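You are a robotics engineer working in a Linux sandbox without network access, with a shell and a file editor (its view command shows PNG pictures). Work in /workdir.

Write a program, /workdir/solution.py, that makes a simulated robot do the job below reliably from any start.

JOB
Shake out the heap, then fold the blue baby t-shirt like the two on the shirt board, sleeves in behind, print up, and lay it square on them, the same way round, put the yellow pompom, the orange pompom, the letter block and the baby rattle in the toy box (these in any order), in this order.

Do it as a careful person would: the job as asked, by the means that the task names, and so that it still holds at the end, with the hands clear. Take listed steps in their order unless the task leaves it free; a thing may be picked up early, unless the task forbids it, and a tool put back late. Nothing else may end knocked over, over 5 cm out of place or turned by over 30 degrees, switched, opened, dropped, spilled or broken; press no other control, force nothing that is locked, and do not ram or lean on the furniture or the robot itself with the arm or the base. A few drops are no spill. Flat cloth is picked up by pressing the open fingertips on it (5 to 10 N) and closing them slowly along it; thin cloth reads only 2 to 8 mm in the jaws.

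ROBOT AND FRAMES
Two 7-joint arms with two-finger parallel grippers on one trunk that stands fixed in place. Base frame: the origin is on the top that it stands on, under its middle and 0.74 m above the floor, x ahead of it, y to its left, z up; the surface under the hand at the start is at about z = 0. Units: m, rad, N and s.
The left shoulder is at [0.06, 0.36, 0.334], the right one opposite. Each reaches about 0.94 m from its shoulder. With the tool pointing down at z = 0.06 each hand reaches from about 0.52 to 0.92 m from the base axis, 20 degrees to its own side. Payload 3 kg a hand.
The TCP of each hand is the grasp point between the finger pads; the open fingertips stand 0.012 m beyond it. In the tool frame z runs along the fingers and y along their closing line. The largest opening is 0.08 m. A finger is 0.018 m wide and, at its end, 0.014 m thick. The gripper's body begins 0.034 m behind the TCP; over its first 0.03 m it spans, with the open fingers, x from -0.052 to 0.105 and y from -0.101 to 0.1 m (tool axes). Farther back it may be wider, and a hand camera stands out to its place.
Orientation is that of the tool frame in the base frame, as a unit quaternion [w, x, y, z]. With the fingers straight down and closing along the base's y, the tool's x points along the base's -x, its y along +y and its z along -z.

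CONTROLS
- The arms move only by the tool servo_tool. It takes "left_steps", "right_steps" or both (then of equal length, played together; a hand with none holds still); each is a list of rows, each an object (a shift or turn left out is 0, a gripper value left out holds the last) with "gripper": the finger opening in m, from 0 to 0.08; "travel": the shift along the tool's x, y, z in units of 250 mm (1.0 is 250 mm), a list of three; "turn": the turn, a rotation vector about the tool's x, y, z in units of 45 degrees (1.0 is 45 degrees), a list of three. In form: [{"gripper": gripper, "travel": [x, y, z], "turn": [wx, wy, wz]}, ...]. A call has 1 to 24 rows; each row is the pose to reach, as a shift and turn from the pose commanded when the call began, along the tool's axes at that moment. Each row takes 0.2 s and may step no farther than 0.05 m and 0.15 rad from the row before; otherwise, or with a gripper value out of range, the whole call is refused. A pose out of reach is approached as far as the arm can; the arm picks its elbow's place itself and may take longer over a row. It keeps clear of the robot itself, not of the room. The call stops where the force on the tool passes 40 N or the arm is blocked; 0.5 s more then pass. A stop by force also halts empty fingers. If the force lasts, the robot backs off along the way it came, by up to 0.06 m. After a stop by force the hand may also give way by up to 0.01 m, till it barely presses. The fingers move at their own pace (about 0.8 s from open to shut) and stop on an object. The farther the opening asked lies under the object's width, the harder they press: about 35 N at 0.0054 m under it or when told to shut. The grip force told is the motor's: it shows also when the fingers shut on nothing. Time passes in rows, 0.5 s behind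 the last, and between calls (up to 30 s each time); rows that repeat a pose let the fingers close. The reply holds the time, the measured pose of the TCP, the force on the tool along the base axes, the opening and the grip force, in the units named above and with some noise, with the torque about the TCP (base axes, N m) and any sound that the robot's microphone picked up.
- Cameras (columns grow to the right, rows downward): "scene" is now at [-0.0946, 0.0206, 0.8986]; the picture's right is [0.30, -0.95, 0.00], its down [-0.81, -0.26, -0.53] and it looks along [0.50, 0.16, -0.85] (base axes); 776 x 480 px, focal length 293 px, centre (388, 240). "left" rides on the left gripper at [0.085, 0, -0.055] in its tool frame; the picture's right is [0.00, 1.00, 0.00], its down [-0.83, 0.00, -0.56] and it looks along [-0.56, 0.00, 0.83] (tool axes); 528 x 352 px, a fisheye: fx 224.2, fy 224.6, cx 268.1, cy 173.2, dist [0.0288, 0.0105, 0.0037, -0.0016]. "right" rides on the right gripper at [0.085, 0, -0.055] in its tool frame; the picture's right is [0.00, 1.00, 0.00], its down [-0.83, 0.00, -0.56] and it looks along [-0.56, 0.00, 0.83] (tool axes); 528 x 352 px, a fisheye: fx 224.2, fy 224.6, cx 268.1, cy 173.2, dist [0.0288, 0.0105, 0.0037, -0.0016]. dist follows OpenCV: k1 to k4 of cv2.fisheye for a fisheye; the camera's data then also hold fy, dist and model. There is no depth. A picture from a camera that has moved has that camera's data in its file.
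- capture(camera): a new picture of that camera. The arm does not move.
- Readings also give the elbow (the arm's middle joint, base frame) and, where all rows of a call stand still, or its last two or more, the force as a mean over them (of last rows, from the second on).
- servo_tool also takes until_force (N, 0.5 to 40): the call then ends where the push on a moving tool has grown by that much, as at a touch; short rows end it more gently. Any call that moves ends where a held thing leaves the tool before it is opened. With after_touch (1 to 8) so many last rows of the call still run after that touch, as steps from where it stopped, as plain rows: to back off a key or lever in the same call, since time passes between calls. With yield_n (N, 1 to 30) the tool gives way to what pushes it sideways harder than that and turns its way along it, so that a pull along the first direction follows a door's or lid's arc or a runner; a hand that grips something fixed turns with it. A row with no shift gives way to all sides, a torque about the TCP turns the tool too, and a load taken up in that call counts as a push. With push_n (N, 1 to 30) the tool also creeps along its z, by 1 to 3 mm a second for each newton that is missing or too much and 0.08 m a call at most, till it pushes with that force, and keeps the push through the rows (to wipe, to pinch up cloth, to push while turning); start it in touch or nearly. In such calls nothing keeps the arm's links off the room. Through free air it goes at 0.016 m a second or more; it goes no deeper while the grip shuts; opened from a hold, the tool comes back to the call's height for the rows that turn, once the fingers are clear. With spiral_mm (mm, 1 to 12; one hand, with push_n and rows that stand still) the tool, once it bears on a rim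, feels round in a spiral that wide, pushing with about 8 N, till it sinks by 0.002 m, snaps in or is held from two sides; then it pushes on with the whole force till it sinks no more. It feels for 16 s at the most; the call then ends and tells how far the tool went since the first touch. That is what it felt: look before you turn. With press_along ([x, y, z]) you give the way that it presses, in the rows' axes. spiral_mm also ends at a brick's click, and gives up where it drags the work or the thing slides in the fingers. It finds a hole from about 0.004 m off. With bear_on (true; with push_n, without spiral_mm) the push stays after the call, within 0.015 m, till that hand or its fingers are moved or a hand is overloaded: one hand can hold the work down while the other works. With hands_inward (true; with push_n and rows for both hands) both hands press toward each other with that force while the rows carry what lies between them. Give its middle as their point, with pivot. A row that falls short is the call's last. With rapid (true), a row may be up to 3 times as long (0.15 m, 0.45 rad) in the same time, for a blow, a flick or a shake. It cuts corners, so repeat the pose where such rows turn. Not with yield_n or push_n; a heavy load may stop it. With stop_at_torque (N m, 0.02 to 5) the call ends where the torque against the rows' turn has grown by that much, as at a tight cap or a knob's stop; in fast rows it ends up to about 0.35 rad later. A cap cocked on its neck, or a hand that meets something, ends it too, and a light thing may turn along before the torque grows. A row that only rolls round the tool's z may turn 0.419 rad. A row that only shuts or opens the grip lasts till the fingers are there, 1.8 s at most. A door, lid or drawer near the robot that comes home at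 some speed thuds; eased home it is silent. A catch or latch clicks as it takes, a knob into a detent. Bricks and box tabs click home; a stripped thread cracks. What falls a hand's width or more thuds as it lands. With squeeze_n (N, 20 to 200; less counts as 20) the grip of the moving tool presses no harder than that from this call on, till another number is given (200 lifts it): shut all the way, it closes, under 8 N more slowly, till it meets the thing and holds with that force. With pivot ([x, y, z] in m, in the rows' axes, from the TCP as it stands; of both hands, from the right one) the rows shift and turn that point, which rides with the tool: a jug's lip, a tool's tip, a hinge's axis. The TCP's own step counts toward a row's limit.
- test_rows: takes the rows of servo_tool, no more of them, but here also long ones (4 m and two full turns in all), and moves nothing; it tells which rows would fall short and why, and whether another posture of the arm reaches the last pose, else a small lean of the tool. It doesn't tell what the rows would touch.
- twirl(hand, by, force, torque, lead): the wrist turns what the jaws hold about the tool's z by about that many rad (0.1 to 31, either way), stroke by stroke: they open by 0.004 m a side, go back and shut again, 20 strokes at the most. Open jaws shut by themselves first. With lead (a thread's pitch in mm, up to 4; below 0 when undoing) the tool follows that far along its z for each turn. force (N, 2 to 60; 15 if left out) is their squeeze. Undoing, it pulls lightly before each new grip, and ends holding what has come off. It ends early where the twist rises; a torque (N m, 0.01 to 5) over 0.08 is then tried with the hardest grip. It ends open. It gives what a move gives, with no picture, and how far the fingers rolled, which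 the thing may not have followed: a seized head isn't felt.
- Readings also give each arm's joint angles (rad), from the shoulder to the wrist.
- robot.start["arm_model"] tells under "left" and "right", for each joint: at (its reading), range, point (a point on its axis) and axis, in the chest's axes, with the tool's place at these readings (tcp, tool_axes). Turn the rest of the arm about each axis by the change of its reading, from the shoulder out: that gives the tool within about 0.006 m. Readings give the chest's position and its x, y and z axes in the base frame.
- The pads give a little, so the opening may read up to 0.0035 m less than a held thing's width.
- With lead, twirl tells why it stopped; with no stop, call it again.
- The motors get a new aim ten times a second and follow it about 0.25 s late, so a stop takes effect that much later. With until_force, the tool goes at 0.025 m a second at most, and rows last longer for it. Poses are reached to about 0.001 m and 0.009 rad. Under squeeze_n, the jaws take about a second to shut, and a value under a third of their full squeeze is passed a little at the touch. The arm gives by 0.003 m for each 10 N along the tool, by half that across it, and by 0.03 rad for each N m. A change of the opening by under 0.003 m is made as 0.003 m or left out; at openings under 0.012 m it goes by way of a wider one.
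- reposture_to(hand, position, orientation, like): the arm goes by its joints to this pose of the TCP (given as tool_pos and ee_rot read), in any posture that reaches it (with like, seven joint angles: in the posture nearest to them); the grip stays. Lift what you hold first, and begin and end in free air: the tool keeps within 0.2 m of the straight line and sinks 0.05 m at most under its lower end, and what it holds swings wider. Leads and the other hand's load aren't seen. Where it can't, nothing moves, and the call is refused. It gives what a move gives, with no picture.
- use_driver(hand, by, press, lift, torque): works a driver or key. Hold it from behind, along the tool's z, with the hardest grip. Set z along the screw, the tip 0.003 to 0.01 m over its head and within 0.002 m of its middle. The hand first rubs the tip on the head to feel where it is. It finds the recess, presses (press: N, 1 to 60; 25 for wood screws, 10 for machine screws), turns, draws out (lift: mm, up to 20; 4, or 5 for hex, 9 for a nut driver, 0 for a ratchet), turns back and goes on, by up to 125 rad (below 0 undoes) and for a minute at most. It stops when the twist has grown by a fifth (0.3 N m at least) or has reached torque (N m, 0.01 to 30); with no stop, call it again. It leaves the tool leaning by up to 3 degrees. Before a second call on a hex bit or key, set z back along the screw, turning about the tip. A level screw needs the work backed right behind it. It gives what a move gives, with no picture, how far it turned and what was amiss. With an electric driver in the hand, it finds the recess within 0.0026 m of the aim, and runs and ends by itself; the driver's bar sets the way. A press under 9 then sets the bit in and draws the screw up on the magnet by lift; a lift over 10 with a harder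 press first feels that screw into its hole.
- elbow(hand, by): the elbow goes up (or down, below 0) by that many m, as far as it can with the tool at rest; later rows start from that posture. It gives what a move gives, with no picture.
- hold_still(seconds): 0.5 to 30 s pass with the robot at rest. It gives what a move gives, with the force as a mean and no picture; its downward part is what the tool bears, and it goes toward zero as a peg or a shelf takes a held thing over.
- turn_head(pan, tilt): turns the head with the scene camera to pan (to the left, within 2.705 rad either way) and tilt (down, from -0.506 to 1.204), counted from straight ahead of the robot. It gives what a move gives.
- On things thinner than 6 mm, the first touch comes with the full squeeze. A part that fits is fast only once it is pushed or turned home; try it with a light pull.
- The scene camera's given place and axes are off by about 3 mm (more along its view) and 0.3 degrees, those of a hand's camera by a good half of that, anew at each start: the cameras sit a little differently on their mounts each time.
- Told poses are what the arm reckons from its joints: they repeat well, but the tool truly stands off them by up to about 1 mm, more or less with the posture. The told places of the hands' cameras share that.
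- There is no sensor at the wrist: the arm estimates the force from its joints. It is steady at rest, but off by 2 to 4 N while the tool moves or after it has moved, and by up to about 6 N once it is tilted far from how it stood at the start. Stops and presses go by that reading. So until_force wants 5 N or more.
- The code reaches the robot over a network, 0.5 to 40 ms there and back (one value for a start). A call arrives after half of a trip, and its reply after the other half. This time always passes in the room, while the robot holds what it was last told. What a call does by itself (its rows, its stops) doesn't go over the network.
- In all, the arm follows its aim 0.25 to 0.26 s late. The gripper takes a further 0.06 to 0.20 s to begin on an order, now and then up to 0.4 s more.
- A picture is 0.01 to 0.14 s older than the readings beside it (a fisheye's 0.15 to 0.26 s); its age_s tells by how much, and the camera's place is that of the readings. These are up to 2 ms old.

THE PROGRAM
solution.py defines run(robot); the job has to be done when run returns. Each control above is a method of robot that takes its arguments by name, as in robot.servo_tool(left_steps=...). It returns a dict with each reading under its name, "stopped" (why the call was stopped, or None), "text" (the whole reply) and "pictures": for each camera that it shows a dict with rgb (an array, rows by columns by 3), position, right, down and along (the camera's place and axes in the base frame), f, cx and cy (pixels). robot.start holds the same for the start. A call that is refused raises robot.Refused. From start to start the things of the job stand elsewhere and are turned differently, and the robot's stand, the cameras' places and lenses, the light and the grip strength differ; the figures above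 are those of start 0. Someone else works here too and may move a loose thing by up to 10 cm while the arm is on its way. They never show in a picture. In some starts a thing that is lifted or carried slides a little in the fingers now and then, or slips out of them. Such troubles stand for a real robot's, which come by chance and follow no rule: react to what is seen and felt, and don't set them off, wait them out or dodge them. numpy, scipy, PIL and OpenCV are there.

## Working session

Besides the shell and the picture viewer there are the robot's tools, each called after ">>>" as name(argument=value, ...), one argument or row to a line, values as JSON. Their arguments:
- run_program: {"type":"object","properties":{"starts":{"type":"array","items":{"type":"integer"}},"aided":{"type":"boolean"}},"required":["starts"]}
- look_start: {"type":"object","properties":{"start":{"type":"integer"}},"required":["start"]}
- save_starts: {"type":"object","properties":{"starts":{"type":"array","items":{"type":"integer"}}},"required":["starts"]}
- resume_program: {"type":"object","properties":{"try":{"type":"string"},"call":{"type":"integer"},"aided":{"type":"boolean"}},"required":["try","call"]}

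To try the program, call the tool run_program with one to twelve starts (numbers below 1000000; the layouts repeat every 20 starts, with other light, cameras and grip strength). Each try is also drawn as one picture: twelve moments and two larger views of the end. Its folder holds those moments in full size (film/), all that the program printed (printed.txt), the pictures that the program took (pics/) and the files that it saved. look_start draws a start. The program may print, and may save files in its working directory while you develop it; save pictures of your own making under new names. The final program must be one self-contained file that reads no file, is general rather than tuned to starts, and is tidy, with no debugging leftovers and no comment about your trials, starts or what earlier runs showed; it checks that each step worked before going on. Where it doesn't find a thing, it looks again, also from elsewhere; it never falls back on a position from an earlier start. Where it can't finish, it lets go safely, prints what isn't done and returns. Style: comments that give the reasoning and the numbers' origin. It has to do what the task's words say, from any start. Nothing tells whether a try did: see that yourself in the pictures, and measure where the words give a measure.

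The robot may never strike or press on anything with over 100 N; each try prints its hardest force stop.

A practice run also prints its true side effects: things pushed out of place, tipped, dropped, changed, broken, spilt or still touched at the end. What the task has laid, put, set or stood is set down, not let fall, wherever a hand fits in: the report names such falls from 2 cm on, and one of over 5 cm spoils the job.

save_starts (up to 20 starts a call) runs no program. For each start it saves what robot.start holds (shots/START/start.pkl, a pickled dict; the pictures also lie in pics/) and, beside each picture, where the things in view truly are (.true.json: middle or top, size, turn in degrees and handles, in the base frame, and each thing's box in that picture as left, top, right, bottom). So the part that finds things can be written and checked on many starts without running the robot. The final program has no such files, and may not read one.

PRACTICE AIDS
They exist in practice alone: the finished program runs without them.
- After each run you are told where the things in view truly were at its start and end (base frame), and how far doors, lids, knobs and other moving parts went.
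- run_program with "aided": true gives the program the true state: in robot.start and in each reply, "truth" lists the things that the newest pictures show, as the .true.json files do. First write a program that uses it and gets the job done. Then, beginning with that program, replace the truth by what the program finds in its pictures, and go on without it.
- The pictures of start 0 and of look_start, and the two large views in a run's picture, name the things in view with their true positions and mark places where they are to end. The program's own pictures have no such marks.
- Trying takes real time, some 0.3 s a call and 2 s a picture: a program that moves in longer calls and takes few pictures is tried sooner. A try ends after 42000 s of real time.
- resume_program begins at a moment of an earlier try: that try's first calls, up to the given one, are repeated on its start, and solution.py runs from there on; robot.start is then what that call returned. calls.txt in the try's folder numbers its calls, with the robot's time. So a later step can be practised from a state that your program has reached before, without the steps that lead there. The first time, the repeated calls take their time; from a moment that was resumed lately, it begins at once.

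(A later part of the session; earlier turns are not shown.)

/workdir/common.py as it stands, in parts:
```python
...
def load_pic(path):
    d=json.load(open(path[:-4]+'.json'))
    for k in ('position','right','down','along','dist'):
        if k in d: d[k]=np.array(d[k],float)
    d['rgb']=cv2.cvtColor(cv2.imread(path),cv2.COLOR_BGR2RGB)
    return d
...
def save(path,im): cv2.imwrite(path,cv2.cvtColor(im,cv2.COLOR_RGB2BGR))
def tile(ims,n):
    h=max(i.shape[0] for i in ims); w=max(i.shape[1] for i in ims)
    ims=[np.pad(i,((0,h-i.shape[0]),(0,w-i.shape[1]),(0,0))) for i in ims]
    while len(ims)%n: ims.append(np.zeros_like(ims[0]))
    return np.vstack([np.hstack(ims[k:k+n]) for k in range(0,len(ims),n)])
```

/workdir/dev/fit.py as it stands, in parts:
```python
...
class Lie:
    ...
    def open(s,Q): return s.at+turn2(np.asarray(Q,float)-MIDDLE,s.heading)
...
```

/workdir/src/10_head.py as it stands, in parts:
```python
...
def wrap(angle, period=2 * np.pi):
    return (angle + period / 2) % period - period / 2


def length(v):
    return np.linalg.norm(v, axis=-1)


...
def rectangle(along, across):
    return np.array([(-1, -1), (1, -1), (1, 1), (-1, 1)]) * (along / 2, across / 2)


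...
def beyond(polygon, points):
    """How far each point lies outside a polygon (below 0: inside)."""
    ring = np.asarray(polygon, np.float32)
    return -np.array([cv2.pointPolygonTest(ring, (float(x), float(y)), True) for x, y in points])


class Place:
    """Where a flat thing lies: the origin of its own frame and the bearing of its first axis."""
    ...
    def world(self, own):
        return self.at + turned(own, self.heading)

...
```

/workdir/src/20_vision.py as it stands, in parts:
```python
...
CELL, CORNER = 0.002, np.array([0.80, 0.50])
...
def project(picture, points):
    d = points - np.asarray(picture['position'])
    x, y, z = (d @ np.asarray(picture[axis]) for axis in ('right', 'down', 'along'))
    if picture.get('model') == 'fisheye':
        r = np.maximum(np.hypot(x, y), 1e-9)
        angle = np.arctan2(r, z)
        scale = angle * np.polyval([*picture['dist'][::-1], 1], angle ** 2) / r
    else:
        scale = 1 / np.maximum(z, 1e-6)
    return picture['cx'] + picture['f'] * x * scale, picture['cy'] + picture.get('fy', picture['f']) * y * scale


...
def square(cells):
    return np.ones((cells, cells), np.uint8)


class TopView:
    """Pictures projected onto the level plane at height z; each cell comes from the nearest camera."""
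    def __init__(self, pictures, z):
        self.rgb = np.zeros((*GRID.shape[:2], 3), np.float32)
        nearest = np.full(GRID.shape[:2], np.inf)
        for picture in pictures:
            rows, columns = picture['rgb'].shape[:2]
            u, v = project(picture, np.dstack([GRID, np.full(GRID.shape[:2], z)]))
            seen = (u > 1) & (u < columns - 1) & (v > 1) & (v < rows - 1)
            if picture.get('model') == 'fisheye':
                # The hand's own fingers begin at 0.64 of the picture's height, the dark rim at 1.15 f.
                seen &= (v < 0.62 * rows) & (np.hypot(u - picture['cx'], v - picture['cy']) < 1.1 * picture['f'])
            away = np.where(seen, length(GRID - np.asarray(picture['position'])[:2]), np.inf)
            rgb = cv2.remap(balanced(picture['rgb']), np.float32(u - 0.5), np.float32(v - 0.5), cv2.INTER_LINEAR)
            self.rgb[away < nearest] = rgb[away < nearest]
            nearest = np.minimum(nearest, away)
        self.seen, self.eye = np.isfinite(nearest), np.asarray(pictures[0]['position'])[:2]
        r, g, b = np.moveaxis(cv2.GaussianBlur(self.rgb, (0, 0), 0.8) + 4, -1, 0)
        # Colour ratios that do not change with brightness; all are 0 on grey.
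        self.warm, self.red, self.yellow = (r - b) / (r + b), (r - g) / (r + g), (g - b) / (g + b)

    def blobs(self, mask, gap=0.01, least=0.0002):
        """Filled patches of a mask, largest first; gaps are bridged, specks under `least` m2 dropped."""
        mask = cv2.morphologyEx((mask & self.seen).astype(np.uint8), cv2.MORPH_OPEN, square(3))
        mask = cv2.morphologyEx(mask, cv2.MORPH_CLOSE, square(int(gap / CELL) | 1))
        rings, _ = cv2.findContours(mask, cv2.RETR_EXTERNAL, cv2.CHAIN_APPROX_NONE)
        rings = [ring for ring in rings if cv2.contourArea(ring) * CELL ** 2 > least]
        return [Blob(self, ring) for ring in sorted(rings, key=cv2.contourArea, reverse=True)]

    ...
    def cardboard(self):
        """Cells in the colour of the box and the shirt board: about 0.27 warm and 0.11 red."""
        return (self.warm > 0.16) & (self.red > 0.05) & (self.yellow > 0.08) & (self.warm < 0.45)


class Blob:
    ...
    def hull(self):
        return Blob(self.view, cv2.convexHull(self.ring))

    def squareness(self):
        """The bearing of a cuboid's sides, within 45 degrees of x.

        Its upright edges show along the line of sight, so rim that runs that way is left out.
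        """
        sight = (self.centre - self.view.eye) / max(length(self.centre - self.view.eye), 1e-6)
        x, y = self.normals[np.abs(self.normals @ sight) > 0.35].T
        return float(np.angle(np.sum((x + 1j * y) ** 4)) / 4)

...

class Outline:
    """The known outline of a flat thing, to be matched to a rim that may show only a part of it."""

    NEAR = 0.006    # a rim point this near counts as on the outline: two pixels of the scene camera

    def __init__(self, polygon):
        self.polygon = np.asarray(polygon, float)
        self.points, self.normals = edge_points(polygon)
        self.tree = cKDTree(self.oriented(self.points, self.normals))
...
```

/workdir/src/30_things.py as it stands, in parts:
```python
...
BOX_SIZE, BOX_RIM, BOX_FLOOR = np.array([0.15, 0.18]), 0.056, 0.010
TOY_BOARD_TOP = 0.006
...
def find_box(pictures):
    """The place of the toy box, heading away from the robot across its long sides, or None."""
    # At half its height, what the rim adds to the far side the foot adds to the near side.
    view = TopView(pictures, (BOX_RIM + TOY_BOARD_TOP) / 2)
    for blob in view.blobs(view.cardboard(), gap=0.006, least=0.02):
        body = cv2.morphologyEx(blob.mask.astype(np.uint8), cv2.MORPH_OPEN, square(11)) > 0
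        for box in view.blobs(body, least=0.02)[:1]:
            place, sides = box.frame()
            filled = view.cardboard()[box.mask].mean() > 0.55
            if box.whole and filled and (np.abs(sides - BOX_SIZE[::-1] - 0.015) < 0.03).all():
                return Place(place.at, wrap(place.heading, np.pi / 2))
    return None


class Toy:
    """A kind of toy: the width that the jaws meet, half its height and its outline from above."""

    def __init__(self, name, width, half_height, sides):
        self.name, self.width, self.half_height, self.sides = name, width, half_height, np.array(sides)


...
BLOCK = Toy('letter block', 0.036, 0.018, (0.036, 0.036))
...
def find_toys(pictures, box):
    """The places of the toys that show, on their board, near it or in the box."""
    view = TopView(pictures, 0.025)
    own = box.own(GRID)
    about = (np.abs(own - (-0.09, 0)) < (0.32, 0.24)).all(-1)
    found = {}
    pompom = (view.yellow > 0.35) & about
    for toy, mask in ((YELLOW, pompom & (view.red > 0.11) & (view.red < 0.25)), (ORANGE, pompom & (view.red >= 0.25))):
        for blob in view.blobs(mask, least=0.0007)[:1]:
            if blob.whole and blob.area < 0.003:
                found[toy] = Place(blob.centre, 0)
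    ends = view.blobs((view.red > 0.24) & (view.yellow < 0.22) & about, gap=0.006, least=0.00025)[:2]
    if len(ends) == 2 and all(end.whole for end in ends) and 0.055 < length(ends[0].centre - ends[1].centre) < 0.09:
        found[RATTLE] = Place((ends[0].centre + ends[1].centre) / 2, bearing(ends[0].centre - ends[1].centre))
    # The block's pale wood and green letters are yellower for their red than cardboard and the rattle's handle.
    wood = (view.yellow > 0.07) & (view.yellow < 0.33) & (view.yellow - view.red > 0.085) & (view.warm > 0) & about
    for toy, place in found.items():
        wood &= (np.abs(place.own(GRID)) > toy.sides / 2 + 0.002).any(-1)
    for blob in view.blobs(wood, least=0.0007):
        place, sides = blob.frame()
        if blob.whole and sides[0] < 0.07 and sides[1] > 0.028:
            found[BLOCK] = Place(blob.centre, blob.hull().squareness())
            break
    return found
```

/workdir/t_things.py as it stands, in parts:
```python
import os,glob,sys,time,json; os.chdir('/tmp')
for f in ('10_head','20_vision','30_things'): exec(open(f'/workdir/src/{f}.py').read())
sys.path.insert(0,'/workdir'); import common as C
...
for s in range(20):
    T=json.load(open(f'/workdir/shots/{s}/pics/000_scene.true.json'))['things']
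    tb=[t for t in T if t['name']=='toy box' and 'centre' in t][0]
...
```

>>> run_program(
  starts=[2,7,8,12,16,11],
  aided=true,
)

```text
start 2: the program ran to its end; ended at 193 s after 268 calls; force stops 0; side effects: none; picture: runs/009_start2/film.png
truly, at the start (base frame, m): blue baby t-shirt middle [0.416, 0.024, 0.034], its own corners (two of the hem, then the upper outer ends) [[0.455, -0.024, 0.002], [0.44, 0.005, 0.002], [0.467, 0.103, 0.006], [0.326, -0.014, 0.001]], the middle of its top edge [0.373, 0.103, 0.007], 23% lying open; pompom middle [0.204, 0.305, 0.028], turned -90.0 degrees; toy box top [0.429, 0.255, 0.01], turned -90.0 degrees; pompom middle [0.204, 0.21, 0.028], turned -90.0 degrees; letter block middle [0.294, 0.317, 0.024], turned -82.0 degrees; baby rattle middle [0.278, 0.227, 0.021], turned 83.0 degrees; sewing tub middle [0.629, 0.28, 0.035], turned -90.0 degrees; toy board middle [0.339, 0.255, 0.003], turned -90.0 degrees; toy box middle [0.429, 0.255, 0.031], turned -90.0 degrees; light switch rocker middle [0.735, 0.5, 0.453], turned to 7.0 degrees (shut -7.0, open 7.0)
truly, at the end (base frame, m): blue baby t-shirt middle [0.416, 0.024, 0.034], its own corners (two of the hem, then the upper outer ends) [[0.455, -0.024, 0.002], [0.44, 0.005, 0.002], [0.467, 0.103, 0.006], [0.326, -0.014, 0.001]], the middle of its top edge [0.37, 0.101, 0.004], 23% lying open; pompom middle [0.204, 0.305, 0.028], turned -90.0 degrees; toy box top [0.43, 0.256, 0.01], turned -90.0 degrees; pompom middle [0.389, 0.322, 0.032], turned -138.0 degrees; letter block middle [0.433, 0.315, 0.028], turned -90.0 degrees; baby rattle middle [0.441, 0.222, 0.025], turned 0.0 degrees; toy board middle [0.339, 0.255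, 0.003], turned -90.0 degrees; toy box middle [0.43, 0.256, 0.031], turned -90.0 degrees; light switch rocker middle [0.735, 0.5, 0.453], turned to 7.0 degrees (shut -7.0, open 7.0); sewing tub middle [0.629, 0.28, 0.035], turned -90.0 degrees
truly, parts that move: light switch rocker turns from -7 (shut) to 7 (open) degrees: 7 at the start, 7 to 7 on the way, 7 at the end

start 7: the program ran to its end; ended at 252 s after 226 calls; force stops 1, the hardest at 40 N; side effects: toy orange was dropped, not set down; picture: runs/009_start7/film.png
truly, at the start (base frame, m): blue baby t-shirt middle [0.442, -0.083, 0.034], its own corners (two of the hem, then the upper outer ends) [[0.403, -0.036, 0.002], [0.418, -0.065, 0.002], [0.391, -0.162, 0.006], [0.533, -0.045, 0.001]], the middle of its top edge [0.485, -0.163, 0.007], 23% lying open; pompom middle [0.222, 0.211, 0.028], turned 117.0 degrees; toy box top [0.465, 0.165, 0.01], turned -89.0 degrees; pompom middle [0.25, 0.101, 0.028], turned -31.0 degrees; letter block middle [0.328, 0.225, 0.024], turned -81.0 degrees; baby rattle middle [0.327, 0.104, 0.021], turned -112.0 degrees; light switch rocker middle [0.785, 0.4, 0.453], turned to 7.0 degrees (shut -7.0, open 7.0); sewing tub middle [0.676, 0.156, 0.035], turned -90.0 degrees; toy box middle [0.465, 0.165, 0.031], turned -89.0 degrees; toy board middle [0.375, 0.164, 0.003], turned -89.0 degrees; door lever middle [0.822, 0.762, 0.281], turned to -0.0 degrees (shut 0.0, open 40.0)
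truly, at the end (base frame, m): blue baby t-shirt middle [0.442, -0.084, 0.034], its own corners (two of the hem, then the upper outer ends) [[0.403, -0.037, 0.002], [0.418, -0.065, 0.002], [0.391, -0.162, 0.006], [0.533, -0.045, 0.001]], the middle of its top edge [0.485, -0.163, 0.007], 23% lying open; pompom middle [0.514, 0.198, 0.032], turned 15.0 degrees; toy box top [0.465, 0.166, 0.01], turned -89.0 degrees; pompom middle [0.552, 0.046, 0.022], turned -169.0 degrees; letter block middle [0.464, 0.225, 0.028], turned -90.0 degrees; baby rattle middle [0.475, 0.131, 0.025], turned 180.0 degrees; toy board middle [0.375, 0.164, 0.003], turned -89.0 degrees; toy box middle [0.465, 0.166, 0.031], turned -89.0 degrees; light switch rocker middle [0.785, 0.4, 0.453], turned to 7.0 degrees (shut -7.0, open 7.0); sewing tub middle [0.68, 0.158, 0.035], turned -90.0 degrees
truly, parts that move: light switch rocker turns from -7 (shut) to 7 (open) degrees: 7 at the start, 7 to 7 on the way, 7 at the end; door lever turns from 0 (shut) to 40 (open) degrees: -0 at the start, -0 to -0 on the way, -0 at the end

start 8: the program ran to its end; ended at 141 s after 109 calls; force stops 0; side effects: toy yellow was dropped, not set down; pompom was let fall 11 cm into its place; picture: runs/009_start8/film.png
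truly, at the start (base frame, m): blue baby t-shirt middle [0.446, 0.015, 0.03], its own corners (two of the hem, then the upper outer ends) [[0.431, 0.043, 0.001], [0.494, 0.068, 0.002], [0.523, 0.049, 0.001], [0.384, -0.038, 0.001]], the middle of its top edge [0.482, 0.027, 0.034], 22% lying open; pompom middle [0.237, 0.314, 0.028], turned 110.0 degrees; toy box top [0.471, 0.235, 0.01], turned -93.0 degrees; pompom middle [0.244, 0.201, 0.028], turned -93.0 degrees; letter block middle [0.339, 0.304, 0.024], turned -85.0 degrees; baby rattle middle [0.334, 0.2, 0.021], turned -99.0 degrees; toy box middle [0.471, 0.235, 0.031], turned -93.0 degrees; toy board middle [0.381, 0.239, 0.003], turned -93.0 degrees; sewing tub middle [0.68, 0.274, 0.035], turned -89.0 degrees; light switch rocker middle [0.785, 0.5, 0.453], turned to 7.0 degrees (shut -7.0, open 7.0)
truly, at the end (base frame, m): blue baby t-shirt middle [0.445, 0.015, 0.03], its own corners (two of the hem, then the upper outer ends) [[0.431, 0.043, 0.001], [0.494, 0.068, 0.002], [0.523, 0.049, 0.001], [0.384, -0.038, 0.001]], the middle of its top edge [0.481, 0.028, 0.034], 23% lying open; pompom middle [0.516, 0.236, 0.032], turned -10.0 degrees; toy box top [0.472, 0.236, 0.01], turned -93.0 degrees; pompom middle [0.432, 0.27, 0.032], turned 157.0 degrees; letter block middle [0.471, 0.297, 0.028], turned -93.0 degrees; baby rattle middle [0.476, 0.202, 0.025], turned 176.0 degrees; toy board middle [0.381, 0.24, 0.003], turned -93.0 degrees; toy box middle [0.472, 0.236, 0.031], turned -93.0 degrees; sewing tub middle [0.68, 0.274, 0.035], turned -89.0 degrees; light switch rocker middle [0.785, 0.5, 0.453], turned to 7.0 degrees (shut -7.0, open 7.0)
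truly, parts that move: light switch rocker turns from -7 (shut) to 7 (open) degrees: 7 at the start, 7 to 7 on the way, 7 at the end

start 12: the program ran to its end; ended at 208 s after 212 calls; force stops 1, the hardest at 40 N; side effects: toy orange was dropped, not set down; toy yellow was dropped, not set down; pompom was let fall 30 cm into its place; picture: runs/009_start12/film.png
truly, at the start (base frame, m): blue baby t-shirt middle [0.442, 0.017, 0.034], its own corners (two of the hem, then the upper outer ends) [[0.403, 0.064, 0.002], [0.418, 0.035, 0.002], [0.391, -0.062, 0.006], [0.532, 0.055, 0.001]], the middle of its top edge [0.485, -0.063, 0.007], 23% lying open; pompom middle [0.252, 0.319, 0.028], turned -90.0 degrees; toy box top [0.478, 0.271, 0.01], turned -90.0 degrees; pompom middle [0.234, 0.244, 0.028], turned -90.0 degrees; letter block middle [0.342, 0.332, 0.024], turned -82.0 degrees; baby rattle middle [0.343, 0.228, 0.021], turned -96.0 degrees; light switch rocker middle [0.785, 0.5, 0.453], turned to 7.0 degrees (shut -7.0, open 7.0); toy box middle [0.478, 0.271, 0.031], turned -90.0 degrees; toy board middle [0.388, 0.27, 0.003], turned -90.0 degrees; sewing tub middle [0.679, 0.28, 0.035], turned -90.0 degrees
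truly, at the end (base frame, m): blue baby t-shirt middle [0.443, 0.016, 0.034], its own corners (two of the hem, then the upper outer ends) [[0.403, 0.064, 0.002], [0.418, 0.035, 0.002], [0.391, -0.062, 0.006], [0.532, 0.055, 0.001]], the middle of its top edge [0.485, -0.063, 0.007], 22% lying open; pompom middle [0.445, 0.081, 0.023], turned 162.0 degrees; toy box top [0.478, 0.271, 0.01], turned -90.0 degrees; pompom middle [0.531, 0.156, 0.022], turned -157.0 degrees; letter block middle [0.478, 0.307, 0.028], turned 145.0 degrees; baby rattle middle [0.484, 0.236, 0.025], turned -179.0 degrees; toy box middle [0.478, 0.271, 0.031], turned -90.0 degrees; toy board middle [0.388, 0.27, 0.003], turned -90.0 degrees; sewing tub middle [0.689, 0.284, 0.035], turned -88.0 degrees; light switch rocker middle [0.785, 0.5, 0.453], turned to 7.0 degrees (shut -7.0, open 7.0)
truly, parts that move: light switch rocker turns from -7 (shut) to 7 (open) degrees: 7 at the start, 7 to 7 on the way, 7 at the end

start 16: the program ran to its end; ended at 104 s after 85 calls; force stops 0; side effects: pompom was let fall 4 cm into its place; letter block was let fall 4 cm into its place; picture: runs/009_start16/film.png
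truly, at the start (base frame, m): blue baby t-shirt middle [0.446, -0.035, 0.03], its own corners (two of the hem, then the upper outer ends) [[0.431, -0.007, 0.001], [0.494, 0.018, 0.002], [0.523, -0.001, 0.001], [0.384, -0.088, 0.002]], the middle of its top edge [0.482, -0.023, 0.034], 22% lying open; pompom middle [0.254, 0.255, 0.028], turned -90.0 degrees; toy box top [0.479, 0.205, 0.01], turned -90.0 degrees; pompom middle [0.254, 0.16, 0.028], turned -90.0 degrees; letter block middle [0.334, 0.256, 0.024], turned -36.0 degrees; baby rattle middle [0.344, 0.163, 0.021], turned -96.0 degrees; toy box middle [0.479, 0.205, 0.031], turned -90.0 degrees; toy board middle [0.389, 0.205, 0.003], turned -90.0 degrees; light switch rocker middle [0.785, 0.45, 0.453], turned to 7.0 degrees (shut -7.0, open 7.0); sewing tub middle [0.679, 0.23, 0.035], turned -90.0 degrees
truly, at the end (base frame, m): blue baby t-shirt middle [0.446, -0.035, 0.03], its own corners (two of the hem, then the upper outer ends) [[0.431, -0.007, 0.001], [0.494, 0.018, 0.002], [0.523, -0.001, 0.001], [0.384, -0.088, 0.002]], the middle of its top edge [0.482, -0.023, 0.034], 22% lying open; pompom middle [0.519, 0.241, 0.032], turned 161.0 degrees; toy box top [0.479, 0.206, 0.01], turned -90.0 degrees; pompom middle [0.43, 0.24, 0.032], turned 163.0 degrees; letter block middle [0.474, 0.26, 0.028], turned -108.0 degrees; baby rattle middle [0.485, 0.174, 0.025], turned 180.0 degrees; toy box middle [0.479, 0.206, 0.031], turned -90.0 degrees; light switch rocker middle [0.785, 0.45, 0.453], turned to 7.0 degrees (shut -7.0, open 7.0); toy board middle [0.389, 0.205, 0.003], turned -90.0 degrees; sewing tub middle [0.679, 0.23, 0.035], turned -90.0 degrees
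truly, parts that move: light switch rocker turns from -7 (shut) to 7 (open) degrees: 7 at the start, 7 to 7 on the way, 7 at the end

start 11: the program ran to its end; ended at 120 s after 99 calls; force stops 0; side effects: toy orange was dropped, not set down; toy yellow was dropped, not set down; pompom was let fall 12 cm into its place; picture: runs/009_start11/film.png
truly, at the start (base frame, m): blue baby t-shirt middle [0.446, -0.085, 0.03], its own corners (two of the hem, then the upper outer ends) [[0.431, -0.057, 0.001], [0.494, -0.032, 0.002], [0.523, -0.051, 0.001], [0.384, -0.138, 0.001]], the middle of its top edge [0.482, -0.073, 0.034], 22% lying open; pompom middle [0.248, 0.172, 0.028], turned -90.0 degrees; toy box top [0.473, 0.12, 0.01], turned -90.0 degrees; pompom middle [0.248, 0.077, 0.028], turned -90.0 degrees; letter block middle [0.338, 0.183, 0.024], turned -82.0 degrees; baby rattle middle [0.338, 0.079, 0.021], turned -96.0 degrees; light switch rocker middle [0.785, 0.4, 0.453], turned to 7.0 degrees (shut -7.0, open 7.0); sewing tub middle [0.676, 0.172, 0.035], turned -91.0 degrees; toy box middle [0.473, 0.12, 0.031], turned -90.0 degrees; toy board middle [0.383, 0.121, 0.003], turned -90.0 degrees
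truly, at the end (base frame, m): blue baby t-shirt middle [0.445, -0.086, 0.029], its own corners (two of the hem, then the upper outer ends) [[0.431, -0.057, 0.002], [0.494, -0.032, 0.002], [0.523, -0.051, 0.001], [0.384, -0.138, 0.001]], the middle of its top edge [0.481, -0.073, 0.034], 23% lying open; pompom middle [0.522, 0.126, 0.031], turned -82.0 degrees; toy box top [0.474, 0.121, 0.01], turned -90.0 degrees; pompom middle [0.212, -0.224, 0.022], turned -147.0 degrees; letter block middle [0.473, 0.183, 0.028], turned -90.0 degrees; baby rattle middle [0.481, 0.09, 0.025], turned 179.0 degrees; light switch rocker middle [0.785, 0.4, 0.453], turned to 7.0 degrees (shut -7.0, open 7.0); toy box middle [0.474, 0.121, 0.031], turned -90.0 degrees; toy board middle [0.383, 0.121, 0.003], turned -90.0 degrees
truly, parts that move: light switch rocker turns from -7 (shut) to 7 (open) degrees: 7 at the start, 7 to 7 on the way, 7 at the end
```

```bash
cd /workdir; cut -c1-190 runs/009_start8/log.txt | grep -v truth | sed -n '1,200p' | tail -n +20
```

```text
   #21 pic right
   #22 pic left
   #24 [81s t=32.8] 9 r:[0.337,0.302,0.141] Fz1 w57.9 g0 
   #25 pic right
   #27 [86s t=34.9] 7 r:[0.339,0.303,0.14] Fz-0 w57.9 g0 
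   #28 pic right
   #30 [91s t=36.8] 6 r:[0.334,0.305,0.14] Fz-1 w57.9 g0 
   #31 pic right
   #32 [94s t=38.1] 3 r:[0.339,0.303,0.075] Fz0 w57.9 g0 
   #33 [98s t=40.3] 5 until_force r:[0.337,0.303,0.033] Fz1 w57.9 g0 
   #34 [102s t=41.5] 1 r:[0.337,0.303,0.033] Fz1 w36.0 g28 
   #35 [104s t=42.4] 2 r:[0.339,0.303,0.105] Fz-0 w36.0 g28 
   #37 [109s t=43.8] 4 r:[0.47,0.297,0.106] Fz0 w36.0 g28 
   #38 pic left
   #39 [120s t=47.6] 8 until_force r:[0.469,0.296,0.037] Fz1 w36.0 g28 stopped in row 8 (right hand): the force on the tool changed by as much as was asked; the commanded pose now l
   #40 [123s t=48.5] 1 r:[0.469,0.296,0.036] Fz1 w48.0 g0 
   #41 [125s t=49.6] 3 r:[0.468,0.295,0.139] Fz0 w48.0 g0 
   #42 [129s t=52.0] 9 l:[0.446,0.57,0.4] Fz1 w40.0 g0 r:[0.385,0.09,0.34] Fz0 w48.0 g0 
   #43 pic right
   #44 pic left
   #45 pic left
   #46 test: right hand would fall short: row 3 (row 3: the arm would meet the robot's body; short by 0.079 m and 0.0 rad; no clear posture reaches the last pose from here; it does with the 
   #48 [140s t=55.9] 10 r:[0.233,0.312,0.14] Fz1 w65.0 g0 
   #49 pic right
   #50 [144s t=57.1] 2 r:[0.235,0.313,0.076] Fz-0 w65.0 g0 
   #51 [148s t=59.6] 5 until_force r:[0.234,0.312,0.028] Fz0 w65.0 g0 
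   #52 [152s t=61.2] 1 r:[0.233,0.312,0.028] Fz1 w22.7 g26 
   #53 [155s t=62.1] 2 r:[0.234,0.313,0.105] Fz-0 w21.2 g25 
   #55 [167s t=66.8] 20 r:[0.518,0.265,0.106] Fz0 w21.2 g25 
   #56 pic left
   #57 [178s t=70.8] 8 until_force r:[0.519,0.265,0.032] Fz1 w21.2 g25 stopped in row 8 (right hand): the force on the tool changed by as much as was asked; the commanded pose now l
   #58 [181s t=72.2] 1 r:[0.519,0.265,0.032] Fz1 w28.4 g14 
   #59 [185s t=73.5] 3 r:[0.519,0.265,0.14] Fz0 w34.0 g3 
   #60 [193s t=76.9] 14 l:[0.444,0.568,0.4] Fz-0 w40.0 g0 r:[0.383,0.089,0.34] Fz1 w34.0 g3 
   #61 pic right
   #62 pic left
   #63 pic scene
   #64 pic left
   #66 [217s t=79.7] 8 r:[0.241,0.2,0.14] Fz1 w65.0 g0 
   #67 pic right
   #68 [220s t=80.7] 2 r:[0.241,0.202,0.075] Fz1 w65.0 g0 
   #69 [224s t=83.2] 5 until_force r:[0.242,0.201,0.028] Fz0 w65.0 g0 
   #70 [230s t=84.6] 1 r:[0.242,0.201,0.028] Fz1 w22.8 g22 
   #71 [232s t=85.5] 2 r:[0.242,0.201,0.106] Fz1 w21.2 g25 
   #73 [246s t=89.6] 17 r:[0.432,0.27,0.106] Fz0 w21.2 g25 
   #74 pic left
   #75 [258s t=93.5] 8 until_force r:[0.433,0.269,0.032] Fz1 w21.2 g25 stopped in row 8 (right hand): the force on the tool changed by as much as was asked; the commanded pose now l
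   #76 [262s t=95.0] 1 r:[0.433,0.269,0.032] Fz0 w33.5 g3 
   #77 [264s t=95.7] 3 r:[0.433,0.268,0.06] Fz0 w33.0 g0 stopped in row 1 (right hand): the held thing left the tool; the commanded pose is now the measured one
SETBACK the right hand did not get where it was sent: stopped in row 1 (right hand): the held thing left the tool; the commanded pose is now the measured one
   #78 [266s t=96.6] 1 r:[0.433,0.269,0.061] Fz0 w45.0 g0 
   #79 [268s t=97.6] 2 r:[0.432,0.268,0.139] Fz-2 w45.0 g0 
   #80 [275s t=100.9] 14 l:[0.445,0.57,0.4] Fz0 w40.0 g0 r:[0.445,0.04,0.34] Fz0 w45.0 g0 
   #81 pic right
   #82 pic left
   #83 pic scene
   #84 pic left
   #86 [287s t=103.6] 7 r:[0.372,0.095,0.141] Fz1 w65.0 g0 
   #87 pic right
   #88 [291s t=104.7] 2 r:[0.373,0.095,0.075] Fz0 w65.0 g0 
   #89 [313s t=107.3] 6 until_force r:[0.372,0.095,0.022] Fz0 w65.0 g0 
   #90 [352s t=108.8] 1 r:[0.372,0.095,0.022] Fz0 w24.8 g20 
   #91 [369s t=109.9] 3 r:[0.373,0.096,0.106] Fz1 w21.5 g24 
   #93 [382s t=113.1] 13 r:[0.519,0.273,0.104] Fz0 w21.5 g25 
   #94 pic left
   #95 [397s t=117.0] 8 until_force r:[0.519,0.272,0.032] Fz2 w21.5 g25 stopped in row 8 (right hand): the force on the tool changed by as much as was asked; the commanded pose now l
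   #96 [403s t=118.6] 1 r:[0.519,0.271,0.031] Fz1 w28.6 g12 
   #97 [408s t=120.2] 3 r:[0.519,0.272,0.14] Fz1 w33.7 g0 
   #98 [416s t=123.5] 14 l:[0.444,0.576,0.4] Fz0 w40.0 g0 r:[0.384,0.097,0.339] Fz0 w33.7 g0 
   #99 pic right
   #100 pic left
done {'yellow pompom': array([0.041, 0.002]), 'orange pompom': array([-0.047,  0.031]), 'baby rattle': array([ 0.001, -0.039]), 'letter block': array([-0.006,  0.033])}
   #101 [430s t=127.7] 16 r:[0.384,0.246,0.05] Fz1 w0.0 g22 
   #102 [435s t=129.7] 5 until_force r:[0.384,0.246,0.021] Fz1 w0.0 g22 stopped in row 5 (right hand): the force on the tool changed by as much as was asked; the commanded pose now l
PROBE 0 0.02 0.0213
   #103 [438s t=131.1] 4 r:[0.384,0.245,0.15] Fz-0 w0.0 g21 
   #104 [440s t=132.4] 4 r:[0.374,0.246,0.051] Fz-0 w0.0 g22 
   #105 [445s t=134.6] 5 until_force r:[0.374,0.246,0.018] Fz1 w0.0 g22 stopped in row 5 (right hand): the force on the tool changed by as much as was asked; the commanded pose now l
PROBE 0 0.03 0.0178
   #106 [449s t=136.0] 4 r:[0.374,0.247,0.15] Fz-0 w0.0 g22 
   #107 [452s t=137.4] 4 r:[0.36,0.247,0.05] Fz0 w0.0 g22 
   #108 [457s t=139.6] 5 until_force r:[0.36,0.246,0.018] Fz1 w0.0 g22 stopped in row 5 (right hand): the force on the tool changed by as much as was asked; the commanded pose now l
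PROBE 0 0.045 0.0179
   #109 [460s t=141.1] 4 r:[0.359,0.247,0.15] Fz1 w0.0 g22 
```

```bash
cd /workdir; grep -h -E "SETBACK|PROBE|GIVEUP|done" runs/009_start{2,7,12,16,11}/log.txt | cut -c1-220 | uniq -c
```

```text
      1 SETBACK the yellow pompom is out of reach
      1 SETBACK the right hand did not get where it was sent: None
      1 SETBACK the yellow pompom is out of reach
      1 SETBACK the right hand did not get where it was sent: None
      3 SETBACK the yellow pompom is out of reach
      1 SETBACK the right hand did not get where it was sent: None
      1 SETBACK the toy box was not found
      1 SETBACK the yellow pompom is out of reach
      1 SETBACK the right hand did not get where it was sent: None
      1 SETBACK the toy box was not found
      1 GIVEUP not in the toy box: yellow pompom
      1 PROBE 1.5707963267948966 0.06 0.0215
      1 PROBE 1.5707963267948966 0.09 0.0213
      1 PROBE 1.5707963267948966 0.1 0.0187
     11 SETBACK the hand met something over the orange pompom
      1 GIVEUP not in the toy box: orange pompom
      1 PROBE 3.141592653589793 0.06 0.0176
      1 PROBE 3.141592653589793 0.085 0.0175
      1 PROBE 3.141592653589793 0.1 0.0175
      1 SETBACK the letter block is no longer where it was seen
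      1 SETBACK the yellow pompom did not get down into the box
      1 SETBACK the toy box is out of reach
      1 SETBACK the hand met something over the orange pompom
      2 SETBACK the yellow pompom is no longer where it was seen
      2 SETBACK the hand met something over the orange pompom
      2 SETBACK the yellow pompom is no longer where it was seen
      2 SETBACK the hand met something over the orange pompom
      1 SETBACK the yellow pompom is no longer where it was seen
      1 GIVEUP not in the toy box: yellow pompom, orange pompom
      1 SETBACK the letter block did not get down into the box
      1 SETBACK the right hand did not get where it was sent: stopped in row 1 (right hand): the held thing left the tool; the commanded pose is now the measured one
      1 SETBACK the right hand did not get where it was sent: stopped in row 2 (right hand): the held thing left the tool; the commanded pose is now the measured one
      1 done {'yellow pompom': array([0.035, 0.033]), 'orange pompom': array([-0.055,  0.033]), 'baby rattle': array([-0.001, -0.037]), 'letter block': array([-0.009,  0.054])}
      1 done {'yellow pompom': array([0.046, 0.003]), 'baby rattle': array([ 0.002, -0.038]), 'letter block': array([-0.003,  0.062]), 'orange pompom': array([-0.044,  0.028])}
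```

```bash
cd /workdir; echo S2; grep -v truth runs/009_start2/log.txt | grep -n -B4 -m1 "did not get where" | cut -c1-200;  grep "test:" runs/009_start2/log.txt | sed 's/.*test://' | cut -c1-230 | sort | uniq -c | sort -rn | head -4
for s in 7 12; do echo S$s; grep -v truth runs/009_start$s/log.txt | grep -B3 -A2 -E "passe|40 N|blocked|over the limit" | cut -c1-220 | head -14; done
echo S16; grep -v truth runs/009_start16/log.txt | grep -B8 -A3 -m1 "did not get down" | cut -c1-200;  echo S12; grep -v truth runs/009_start12/log.txt | grep -B6 -m1 "box is out of reach" | cut -c1-250
```

```text
S2
64-   #68 test: right hand would fall short: row 2, 3 (row 2: the arm would meet the other arm; short by 0.012 m and 0.0 rad; no clear posture reaches the last pose from here)
65-   #70 [185s t=64.0] 11 r:[0.207,0.306,0.14] Fz-0 w65.0 g0 
66-   #71 pic right
67-   #72 [188s t=65.1] 2 r:[0.205,0.306,0.107] Fz1 w65.0 g0 
68:SETBACK the right hand did not get where it was sent: None
      5  right hand would fall short: row 3 (row 3: the arm would meet the robot's body; short by 0.079 m and 0.0 rad; no clear posture reaches the last pose from here; it does with the tool turned by [0.262, 0.0, 0.0] rad about the base 
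      3  right hand would fall short: row 3 (row 3: the arm would meet the robot's body; short by 0.092 m and 0.0 rad; no clear posture reaches the last pose from here; it does with the tool turned by [0.192, 0.489, 0.0] rad about the bas
      3  right hand would fall short: row 3 (row 3: the arm would meet the robot's body; short by 0.079 m and 0.0 rad; no clear posture reaches the last pose from here; it does with the tool turned by [-0.192, 0.192, 0.0] rad about the ba
      3  right hand would fall short: row 3 (row 3: the arm would meet the robot's body; short by 0.078 m and 0.0 rad; no clear posture reaches the last pose from here; it does with the tool turned by [-0.192, 0.192, 0.0] rad about the ba
S7
   #166 [560s t=185.4] 8 r:[0.55,0.046,0.14] Fz-1 w65.2 g0 
   #167 pic right
   #168 [564s t=186.4] 2 r:[0.552,0.046,0.076] Fz-1 w65.2 g0 
   #169 [571s t=188.9] 6 until_force r:[0.552,0.044,0.035] Fz-2 w65.2 g0 stopped in row 6 (right hand): the force on the tool passed its limit at 40 N (the readings are from after the
SETBACK the hand met something over the orange pompom
   #170 [573s t=189.8] 1 r:[0.552,0.044,0.035] Fz-1 w77.0 g0 
S12
   #199 [598s t=195.9] 9 r:[0.525,0.154,0.139] Fz0 w64.6 g0 
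   #200 pic right
   #201 [601s t=197.0] 2 r:[0.528,0.155,0.076] Fz1 w64.6 g0 
   #202 [607s t=199.4] 6 until_force r:[0.529,0.155,0.036] Fz1 w64.6 g0 stopped in row 6 (right hand): the force on the tool passed its limit at 40 N (the readings are from after the
SETBACK the hand met something over the orange pompom
   #203 [609s t=200.3] 1 r:[0.529,0.155,0.036] Fz1 w76.6 g0 
S16
   #33 [99s t=40.0] 5 until_force r:[0.332,0.257,0.033] Fz2 w58.0 g0 
   #34 [105s t=41.8] 1 r:[0.332,0.257,0.033] Fz2 w48.1 g22 
   #35 [108s t=42.9] 2 r:[0.332,0.256,0.105] Fz-0 w48.1 g22 
   #37 [111s t=44.2] 4 r:[0.478,0.268,0.104] Fz0 w48.1 g22 
   #38 pic left
   #39 [121s t=46.2] 8 until_force r:[0.478,0.27,0.082] Fz0 w28.1 g0 stopped in row 4 (right hand): the force on the tool changed by as much as was asked; the commanded pose now l
   #40 [125s t=47.7] 5 r:[0.332,0.255,0.105] Fz1 w0.0 g16 
   #41 [131s t=51.2] 8 until_force r:[0.332,0.257,0.029] Fz3 w0.0 g16 
SETBACK the letter block did not get down into the box
   #42 [133s t=52.1] 1 r:[0.332,0.257,0.029] Fz2 w12.0 g0 
   #43 [135s t=53.3] 3 r:[0.332,0.256,0.14] Fz1 w12.0 g0 
   #44 [139s t=55.8] 10 l:[0.455,0.543,0.4] Fz1 w40.0 g0 r:[0.456,0.013,0.342] Fz0 w12.0 g0 
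S12
   #101 [340s t=116.8] 1 r:[0.227,0.151,0.022] Fz2 w19.9 g42 
   #102 [344s t=118.0] 3 r:[0.226,0.15,0.104] Fz-1 w19.7 g42 
   #103 test: right hand would fall short: row 3, 4 (row 3: the arm is stretched; short by 0.005 m and 0.017 rad; no clear posture reaches the last pose from here; it does with the tool turned by [0.524, 0.0, 0.0] rad about the base axes)
   #104 test: right hand would fall short: row 2, 3 (row 2: the arm is stretched; short by 0.016 m and 0.017 rad; no clear posture reaches the last pose from here; it does with the tool turned by [0.367, -0.367, 0.0] rad about the base axes)
   #105 [349s t=119.0] 2 r:[0.226,0.152,0.105] Fz0 w19.7 g42 
   #106 [363s t=123.3] 9 until_force r:[0.227,0.152,0.022] Fz2 w19.7 g41 stopped in row 9 (right hand): the force on the tool changed by as much as was asked; the commanded pose now l
SETBACK the toy box is out of reach
```

```bash
cd /workdir; ls runs/009_start8/pics | grep png | tail -4; cat > /tmp/v.py <<'E'
import sys,glob; sys.path.insert(0,'/workdir')
import common as C
ims=[]
for s,k in ((8,-1),(16,-1),(2,1)):
    for cam in ('right','left'):
        F=sorted(glob.glob(f'/workdir/runs/009_start{s}/pics/*{cam}.png')); ims.append(C.load_pic(F[k])['rgb'])
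C.save('/tmp/a.png',C.tile(ims[0::2]+ims[1::2],3))
E
python /tmp/v.py
```

```text
103_right.png
112_left.png
118_right.png
119_left.png
```

View /tmp/a.png

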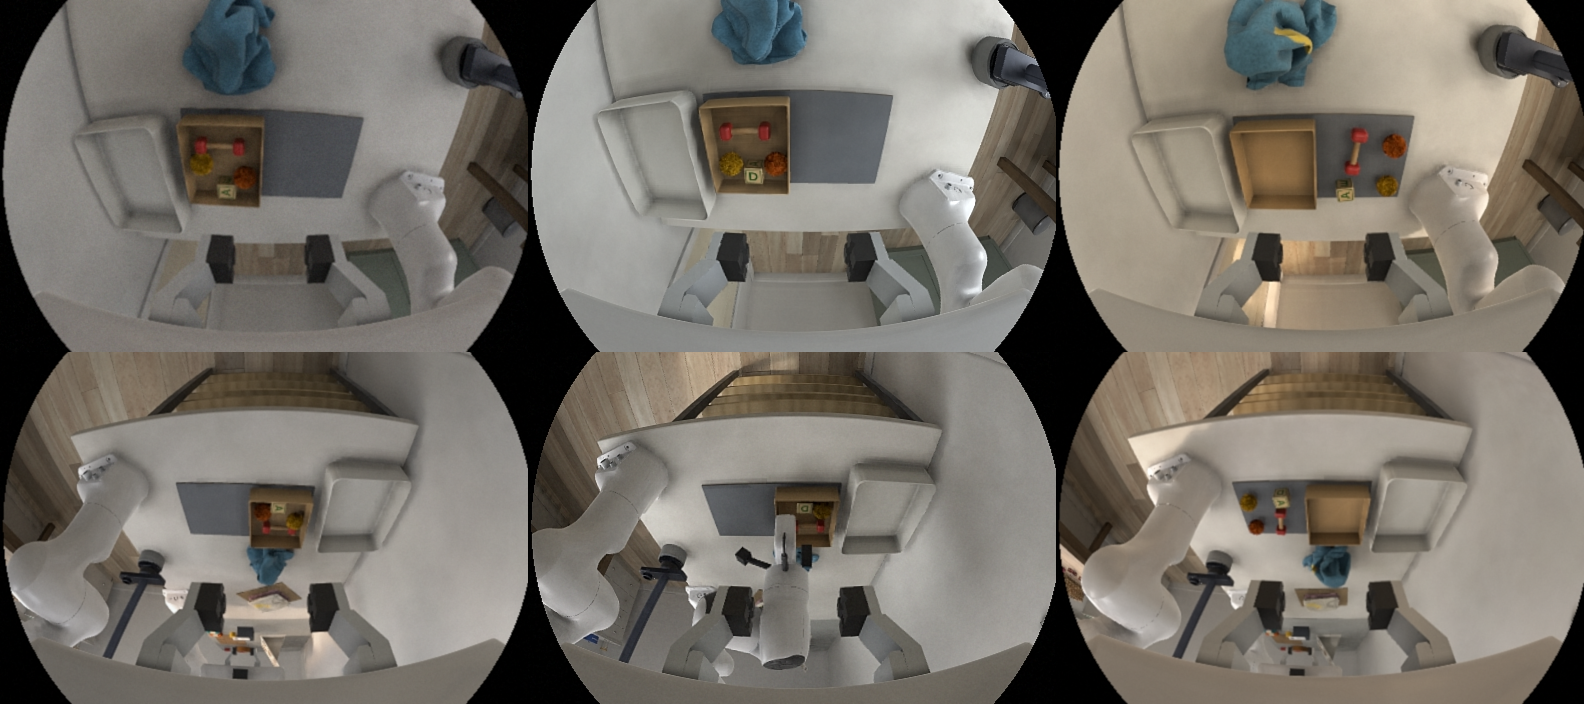

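```bash
cd /workdir/src; python - <<'E'
import re
s=open('20_vision.py').read()
s=s.replace("self.seen, self.eye = np.isfinite(nearest), np.asarray(pictures[0]['position'])[:2]","self.seen, self.z, self.eye = np.isfinite(nearest), z, np.asarray(pictures[0]['position'])")
a=s.index("    def squareness(self):"); b=s.index("class Outline:")
s=s[:a]+'''    def cuboid(self, sides, bottom, top):
        """The place of the cuboid whose silhouette is most like this patch, and the mean miss of the rim."""
        eye, fits = self.view.eye, []
        spread = (eye[2] - self.view.z) / (eye[2] - np.array([bottom, top]))
        for heading in np.radians(np.arange(-90, 90, 2)):
            place = Place(self.centre, heading)
            for _ in range(2):
                corners = eye[:2] + (place.world(rectangle(*sides)) - eye[:2]) * spread[:, None, None]
                silhouette = cv2.convexHull(corners.reshape(-1, 2).astype(np.float32))[:, 0]
                moments = cv2.moments(silhouette)
                shift = self.centre - np.array([moments['m10'], moments['m01']]) / moments['m00']
                place.at += shift
            fits.append((np.abs(beyond(silhouette + shift, self.rim)).mean(), place))
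        miss, place = min(fits, key=lambda fit: fit[0])
        return place, miss


'''+s[b:]
open('20_vision.py','w').write(s)
s=open('30_things.py').read()
a=s.index("    # At half its height"); b=s.index("class Toy:")
s=s[:a]+'''    view = TopView(pictures, BOX_RIM)
    for blob in view.blobs(view.cardboard(), gap=0.006, least=0.02):
        body = cv2.morphologyEx(blob.mask.astype(np.uint8), cv2.MORPH_OPEN, square(11)) > 0
        for box in view.blobs(body, least=0.02)[:1]:
            if box.whole and view.cardboard()[box.mask].mean() > 0.55:
                place, miss = box.hull().cuboid(BOX_SIZE, TOY_BOARD_TOP, BOX_RIM)
                if miss < 0.005:
                    return place
    return None


'''+s[b:]
a=s.index("    for blob in view.blobs(wood"); b=s.index("    return found")
s=s[:a]+'''    for blob in view.blobs(wood, least=0.0007):
        if blob.whole and blob.area < 0.005:
            place, miss = blob.hull().cuboid(BLOCK.sides, TOY_BOARD_TOP, TOY_BOARD_TOP + 2 * BLOCK.half_height)
            if miss < 0.004:
                found[BLOCK] = place
                break
'''+s[b:]
open('30_things.py','w').write(s)
E
cd ..; python t_things.py | cut -c1-150; cat > /tmp/v.py <<'E'
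import os,glob,sys,time,json; os.chdir('/tmp')
for f in ('10_head','20_vision','30_things'): exec(open(f'/workdir/src/{f}.py').read())
sys.path.insert(0,'/workdir'); import common as C
ims=[]
for s in (2,7,8,11,12,16):
    T=json.load(open(f'/workdir/shots/{s}/pics/000_scene.true.json'))['things']
    tb=[t for t in T if t['name']=='toy box' and 'centre' in t][0]; bl=[t for t in T if t['name']=='letter block'][0]
    out=f'{s}'
    for f in sorted(glob.glob(f'/workdir/runs/009_start{s}/pics/*right.png'))[1:7]:
        P=[C.load_pic(f)]; z=P[0]['position'][2]
        b=find_box(P); p=find_toys(P,Place(tb['centre'][:2],0)).get(BLOCK)
        out+=f' |{z:.1f}'+(f" box {np.round((b.at-tb['centre'][:2])*1000)} {np.degrees(b.heading)-tb['yaw']-90:.0f}" if b else '')+(f" blk {np.round((p.at-bl['centre'][:2])*1000)} {wrap(np.degrees(p.heading)-bl['yaw'],90):.0f}" if p else ' -')
        if z<0.3 and length(P[0]['position'][:2]-bl['centre'][:2])<0.1 and len(ims)<12:
            v=TopView(P,0.025); r,c=((CORNER-bl['centre'][:2])/CELL).astype(int); im=np.clip(v.rgb,0,255).astype(np.uint8)[r-25:r+25,c-25:c+25]
            w=((v.yellow > 0.07) & (v.yellow < 0.33) & (v.yellow - v.red > 0.085) & (v.warm > 0))[r-25:r+25,c-25:c+25]
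            ims.append(cv2.resize(np.vstack([im,np.dstack([w*255]*3).astype(np.uint8)]),None,fx=2.5,fy=2.5,interpolation=cv2.INTER_NEAREST))
    print(out.replace('.]',']').replace('. ',' '))
C.save('/tmp/a.png',C.tile(ims,12))
E
python /tmp/v.py
```

```text
 0 | box 0,-3/0 y -1,-2 o -0,-2 r -3,-3/0 b NONE
 1 | box -1,2/-1 y -2,3 o -3,2 r -5,2/-0 b NONE
 2 | box -2,-2/0 y -2,-1 o -2,-1 r -5,-2/-0 b -3,-1/20 | box NONE y -1,0 o NONE r -1,-0/1 b -0,1/32 | pile -2,3/-1 NONE
 3 | box -2,-9/1 y -2,-7 o -3,-7 r -5,-8/-0 b NONE | box NONE y 1,2 o NONE r 2,-1/1 b 3,3/-15 | pile -7,-1/-1 4,1/-0
 4 | box 10,3/-1 y 7,4 o 7,3 r 5,3/-0 b 6,4/19
 5 | box 14,-1/1 y 12,1 o 11,1 r 10,-0/-1 b 11,2/25 | box NONE y -5,4 o -5,2 r -4,2/-0 b -3,5/-19 | pile 14,-1/-1 1,1/-1
 6 | box -4,-1/0 y -4,0 o -4,-0 r -6,-1/-0 b -7,1/14
 7 | box -4,1/-1 y -8,3 o -8,3 r -11,2/-1 b -10,3/13 | box NONE y 0,-1 o NONE r -1,-1/-0 b -0,-2/7 | pile -10,8/-1 3,-3/-1
 8 | box 0,10/1 y -2,11 o -2,11 r -4,10/-0 b -2,11/29 | box NONE y -3,1 o NONE r -2,-0/0 b -1,1/35 | pile -6,13/-0 NONE
 9 | box -5,-4/2 y -4,-3 o -4,-3 r -7,-3/0 b -5,-6/-11 | box NONE y -3,-1 o -2,-2 r -3,-2/0 b -3,-0/19 | pile -4,5/-1 -1,4/-1
10 | box -2,2/0 y -3,2 o -3,2 r -6,1/0 b -2,3/35 | box NONE y -0,5 o NONE r 0,3/0 b 2,5/-15 | pile -0,3/-1 NONE
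11 | box -7,-1/2 y -4,-0 o -5,-0 r -8,-0/-1 b NONE | box NONE y -0,2 o NONE r 1,2/0 b -0,4/-18 | pile -9,10/-1 4,4/-1
12 | box 4,3/0 y 2,6 o 1,4 r 0,3/-0 b 3,6/30 | box NONE y -0,3 o NONE r -2,3/0 b -1,3/-18 | pile -2,2/-1 1,3/-1
13 | box 2,-1/0 y 2,0 o 0,-0 r -2,-1/-1 b 1,1/26
14 | box -3,6/1 y -4,6 o -4,6 r -6,5/0 b NONE | box NONE y -1,0 o NONE r -0,0/1 b -0,2/23 | pile 1,7/-1 4,-1/-1
15 | box 2,-1/1 y 1,-1 o 1,-1 r -1,-1/0 b -1,-1/23
16 | box -1,1/0 y -2,2 o -2,2 r -4,1/-0 b NONE
17 | box -7,3/0 y -5,2 o -6,3 r -9,3/0 b NONE | box NONE y 2,-1 o NONE r 1,-1/-0 b 2,1/-8 | pile -4,7/-1 4,0/-1
18 | box 4,-4/0 y 4,-2 o 4,-2 r 1,-2/-1 b 3,-2/14 | box NONE y -3,0 o NONE r -3,-1/0 b -2,1/30 | pile 3,0/-0 2,-3/-0
19 | box 1,-1/-1 y -2,-1 o -1,-1 r -3,-1/-1 b -2,2/23
2 |0.4 box [ 5 -0] 0 blk [3 0] 2 |0.2 - |0.4 box [ 5 -0] 0 blk [ 3 -1] 6 |0.2 blk [1 0] -6 |0.2 blk [-0  0] 2 |0.2 blk [1 0] -6
7 |0.4 box [ 1 -3] 1 blk [ 1 -1] 1 |0.2 - |0.4 box [ 1 -3] -1 blk [ 2 -2] -1 |0.2 blk [-1 -1] 7 |0.2 blk [-0 -2] 1 |0.2 blk [-1 -1] 5
8 |0.4 box [-1 -2] 1 blk [-1 -2] 1 |0.2 - |0.4 box [-2 -3] 1 blk [-1 -4] 7 |0.2 blk [-2 -3] -11 |0.2 blk [-3 -1] 5 |0.2 blk [-2 -4] -7
11 |0.4 box [3 3] 0 blk [2 4] 2 |0.2 - |0.4 box [3 3] 0 blk [1 3] 0 |0.2 blk [3 3] -12 |0.2 blk [1 3] -2 |0.2 blk [3 3] -12
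12 |0.4 box [-3 -3] -2 blk [-2 -1] 0 |0.2 - |0.4 box [-2 -4] -2 blk [-0 -3] -2 |0.2 - |0.4 blk [-0 -4] 8 |0.2 blk [-2 -0] -6
16 |0.4 box [ 1 -0] 0 blk [-1  2] 34 |0.2 - |0.4 box [ 0 -0] 0 blk [-1  3] 30 |0.2 blk [-0  1] 0 |0.2 blk [-0  0] -14 |0.2 blk [-1  1] -6
```

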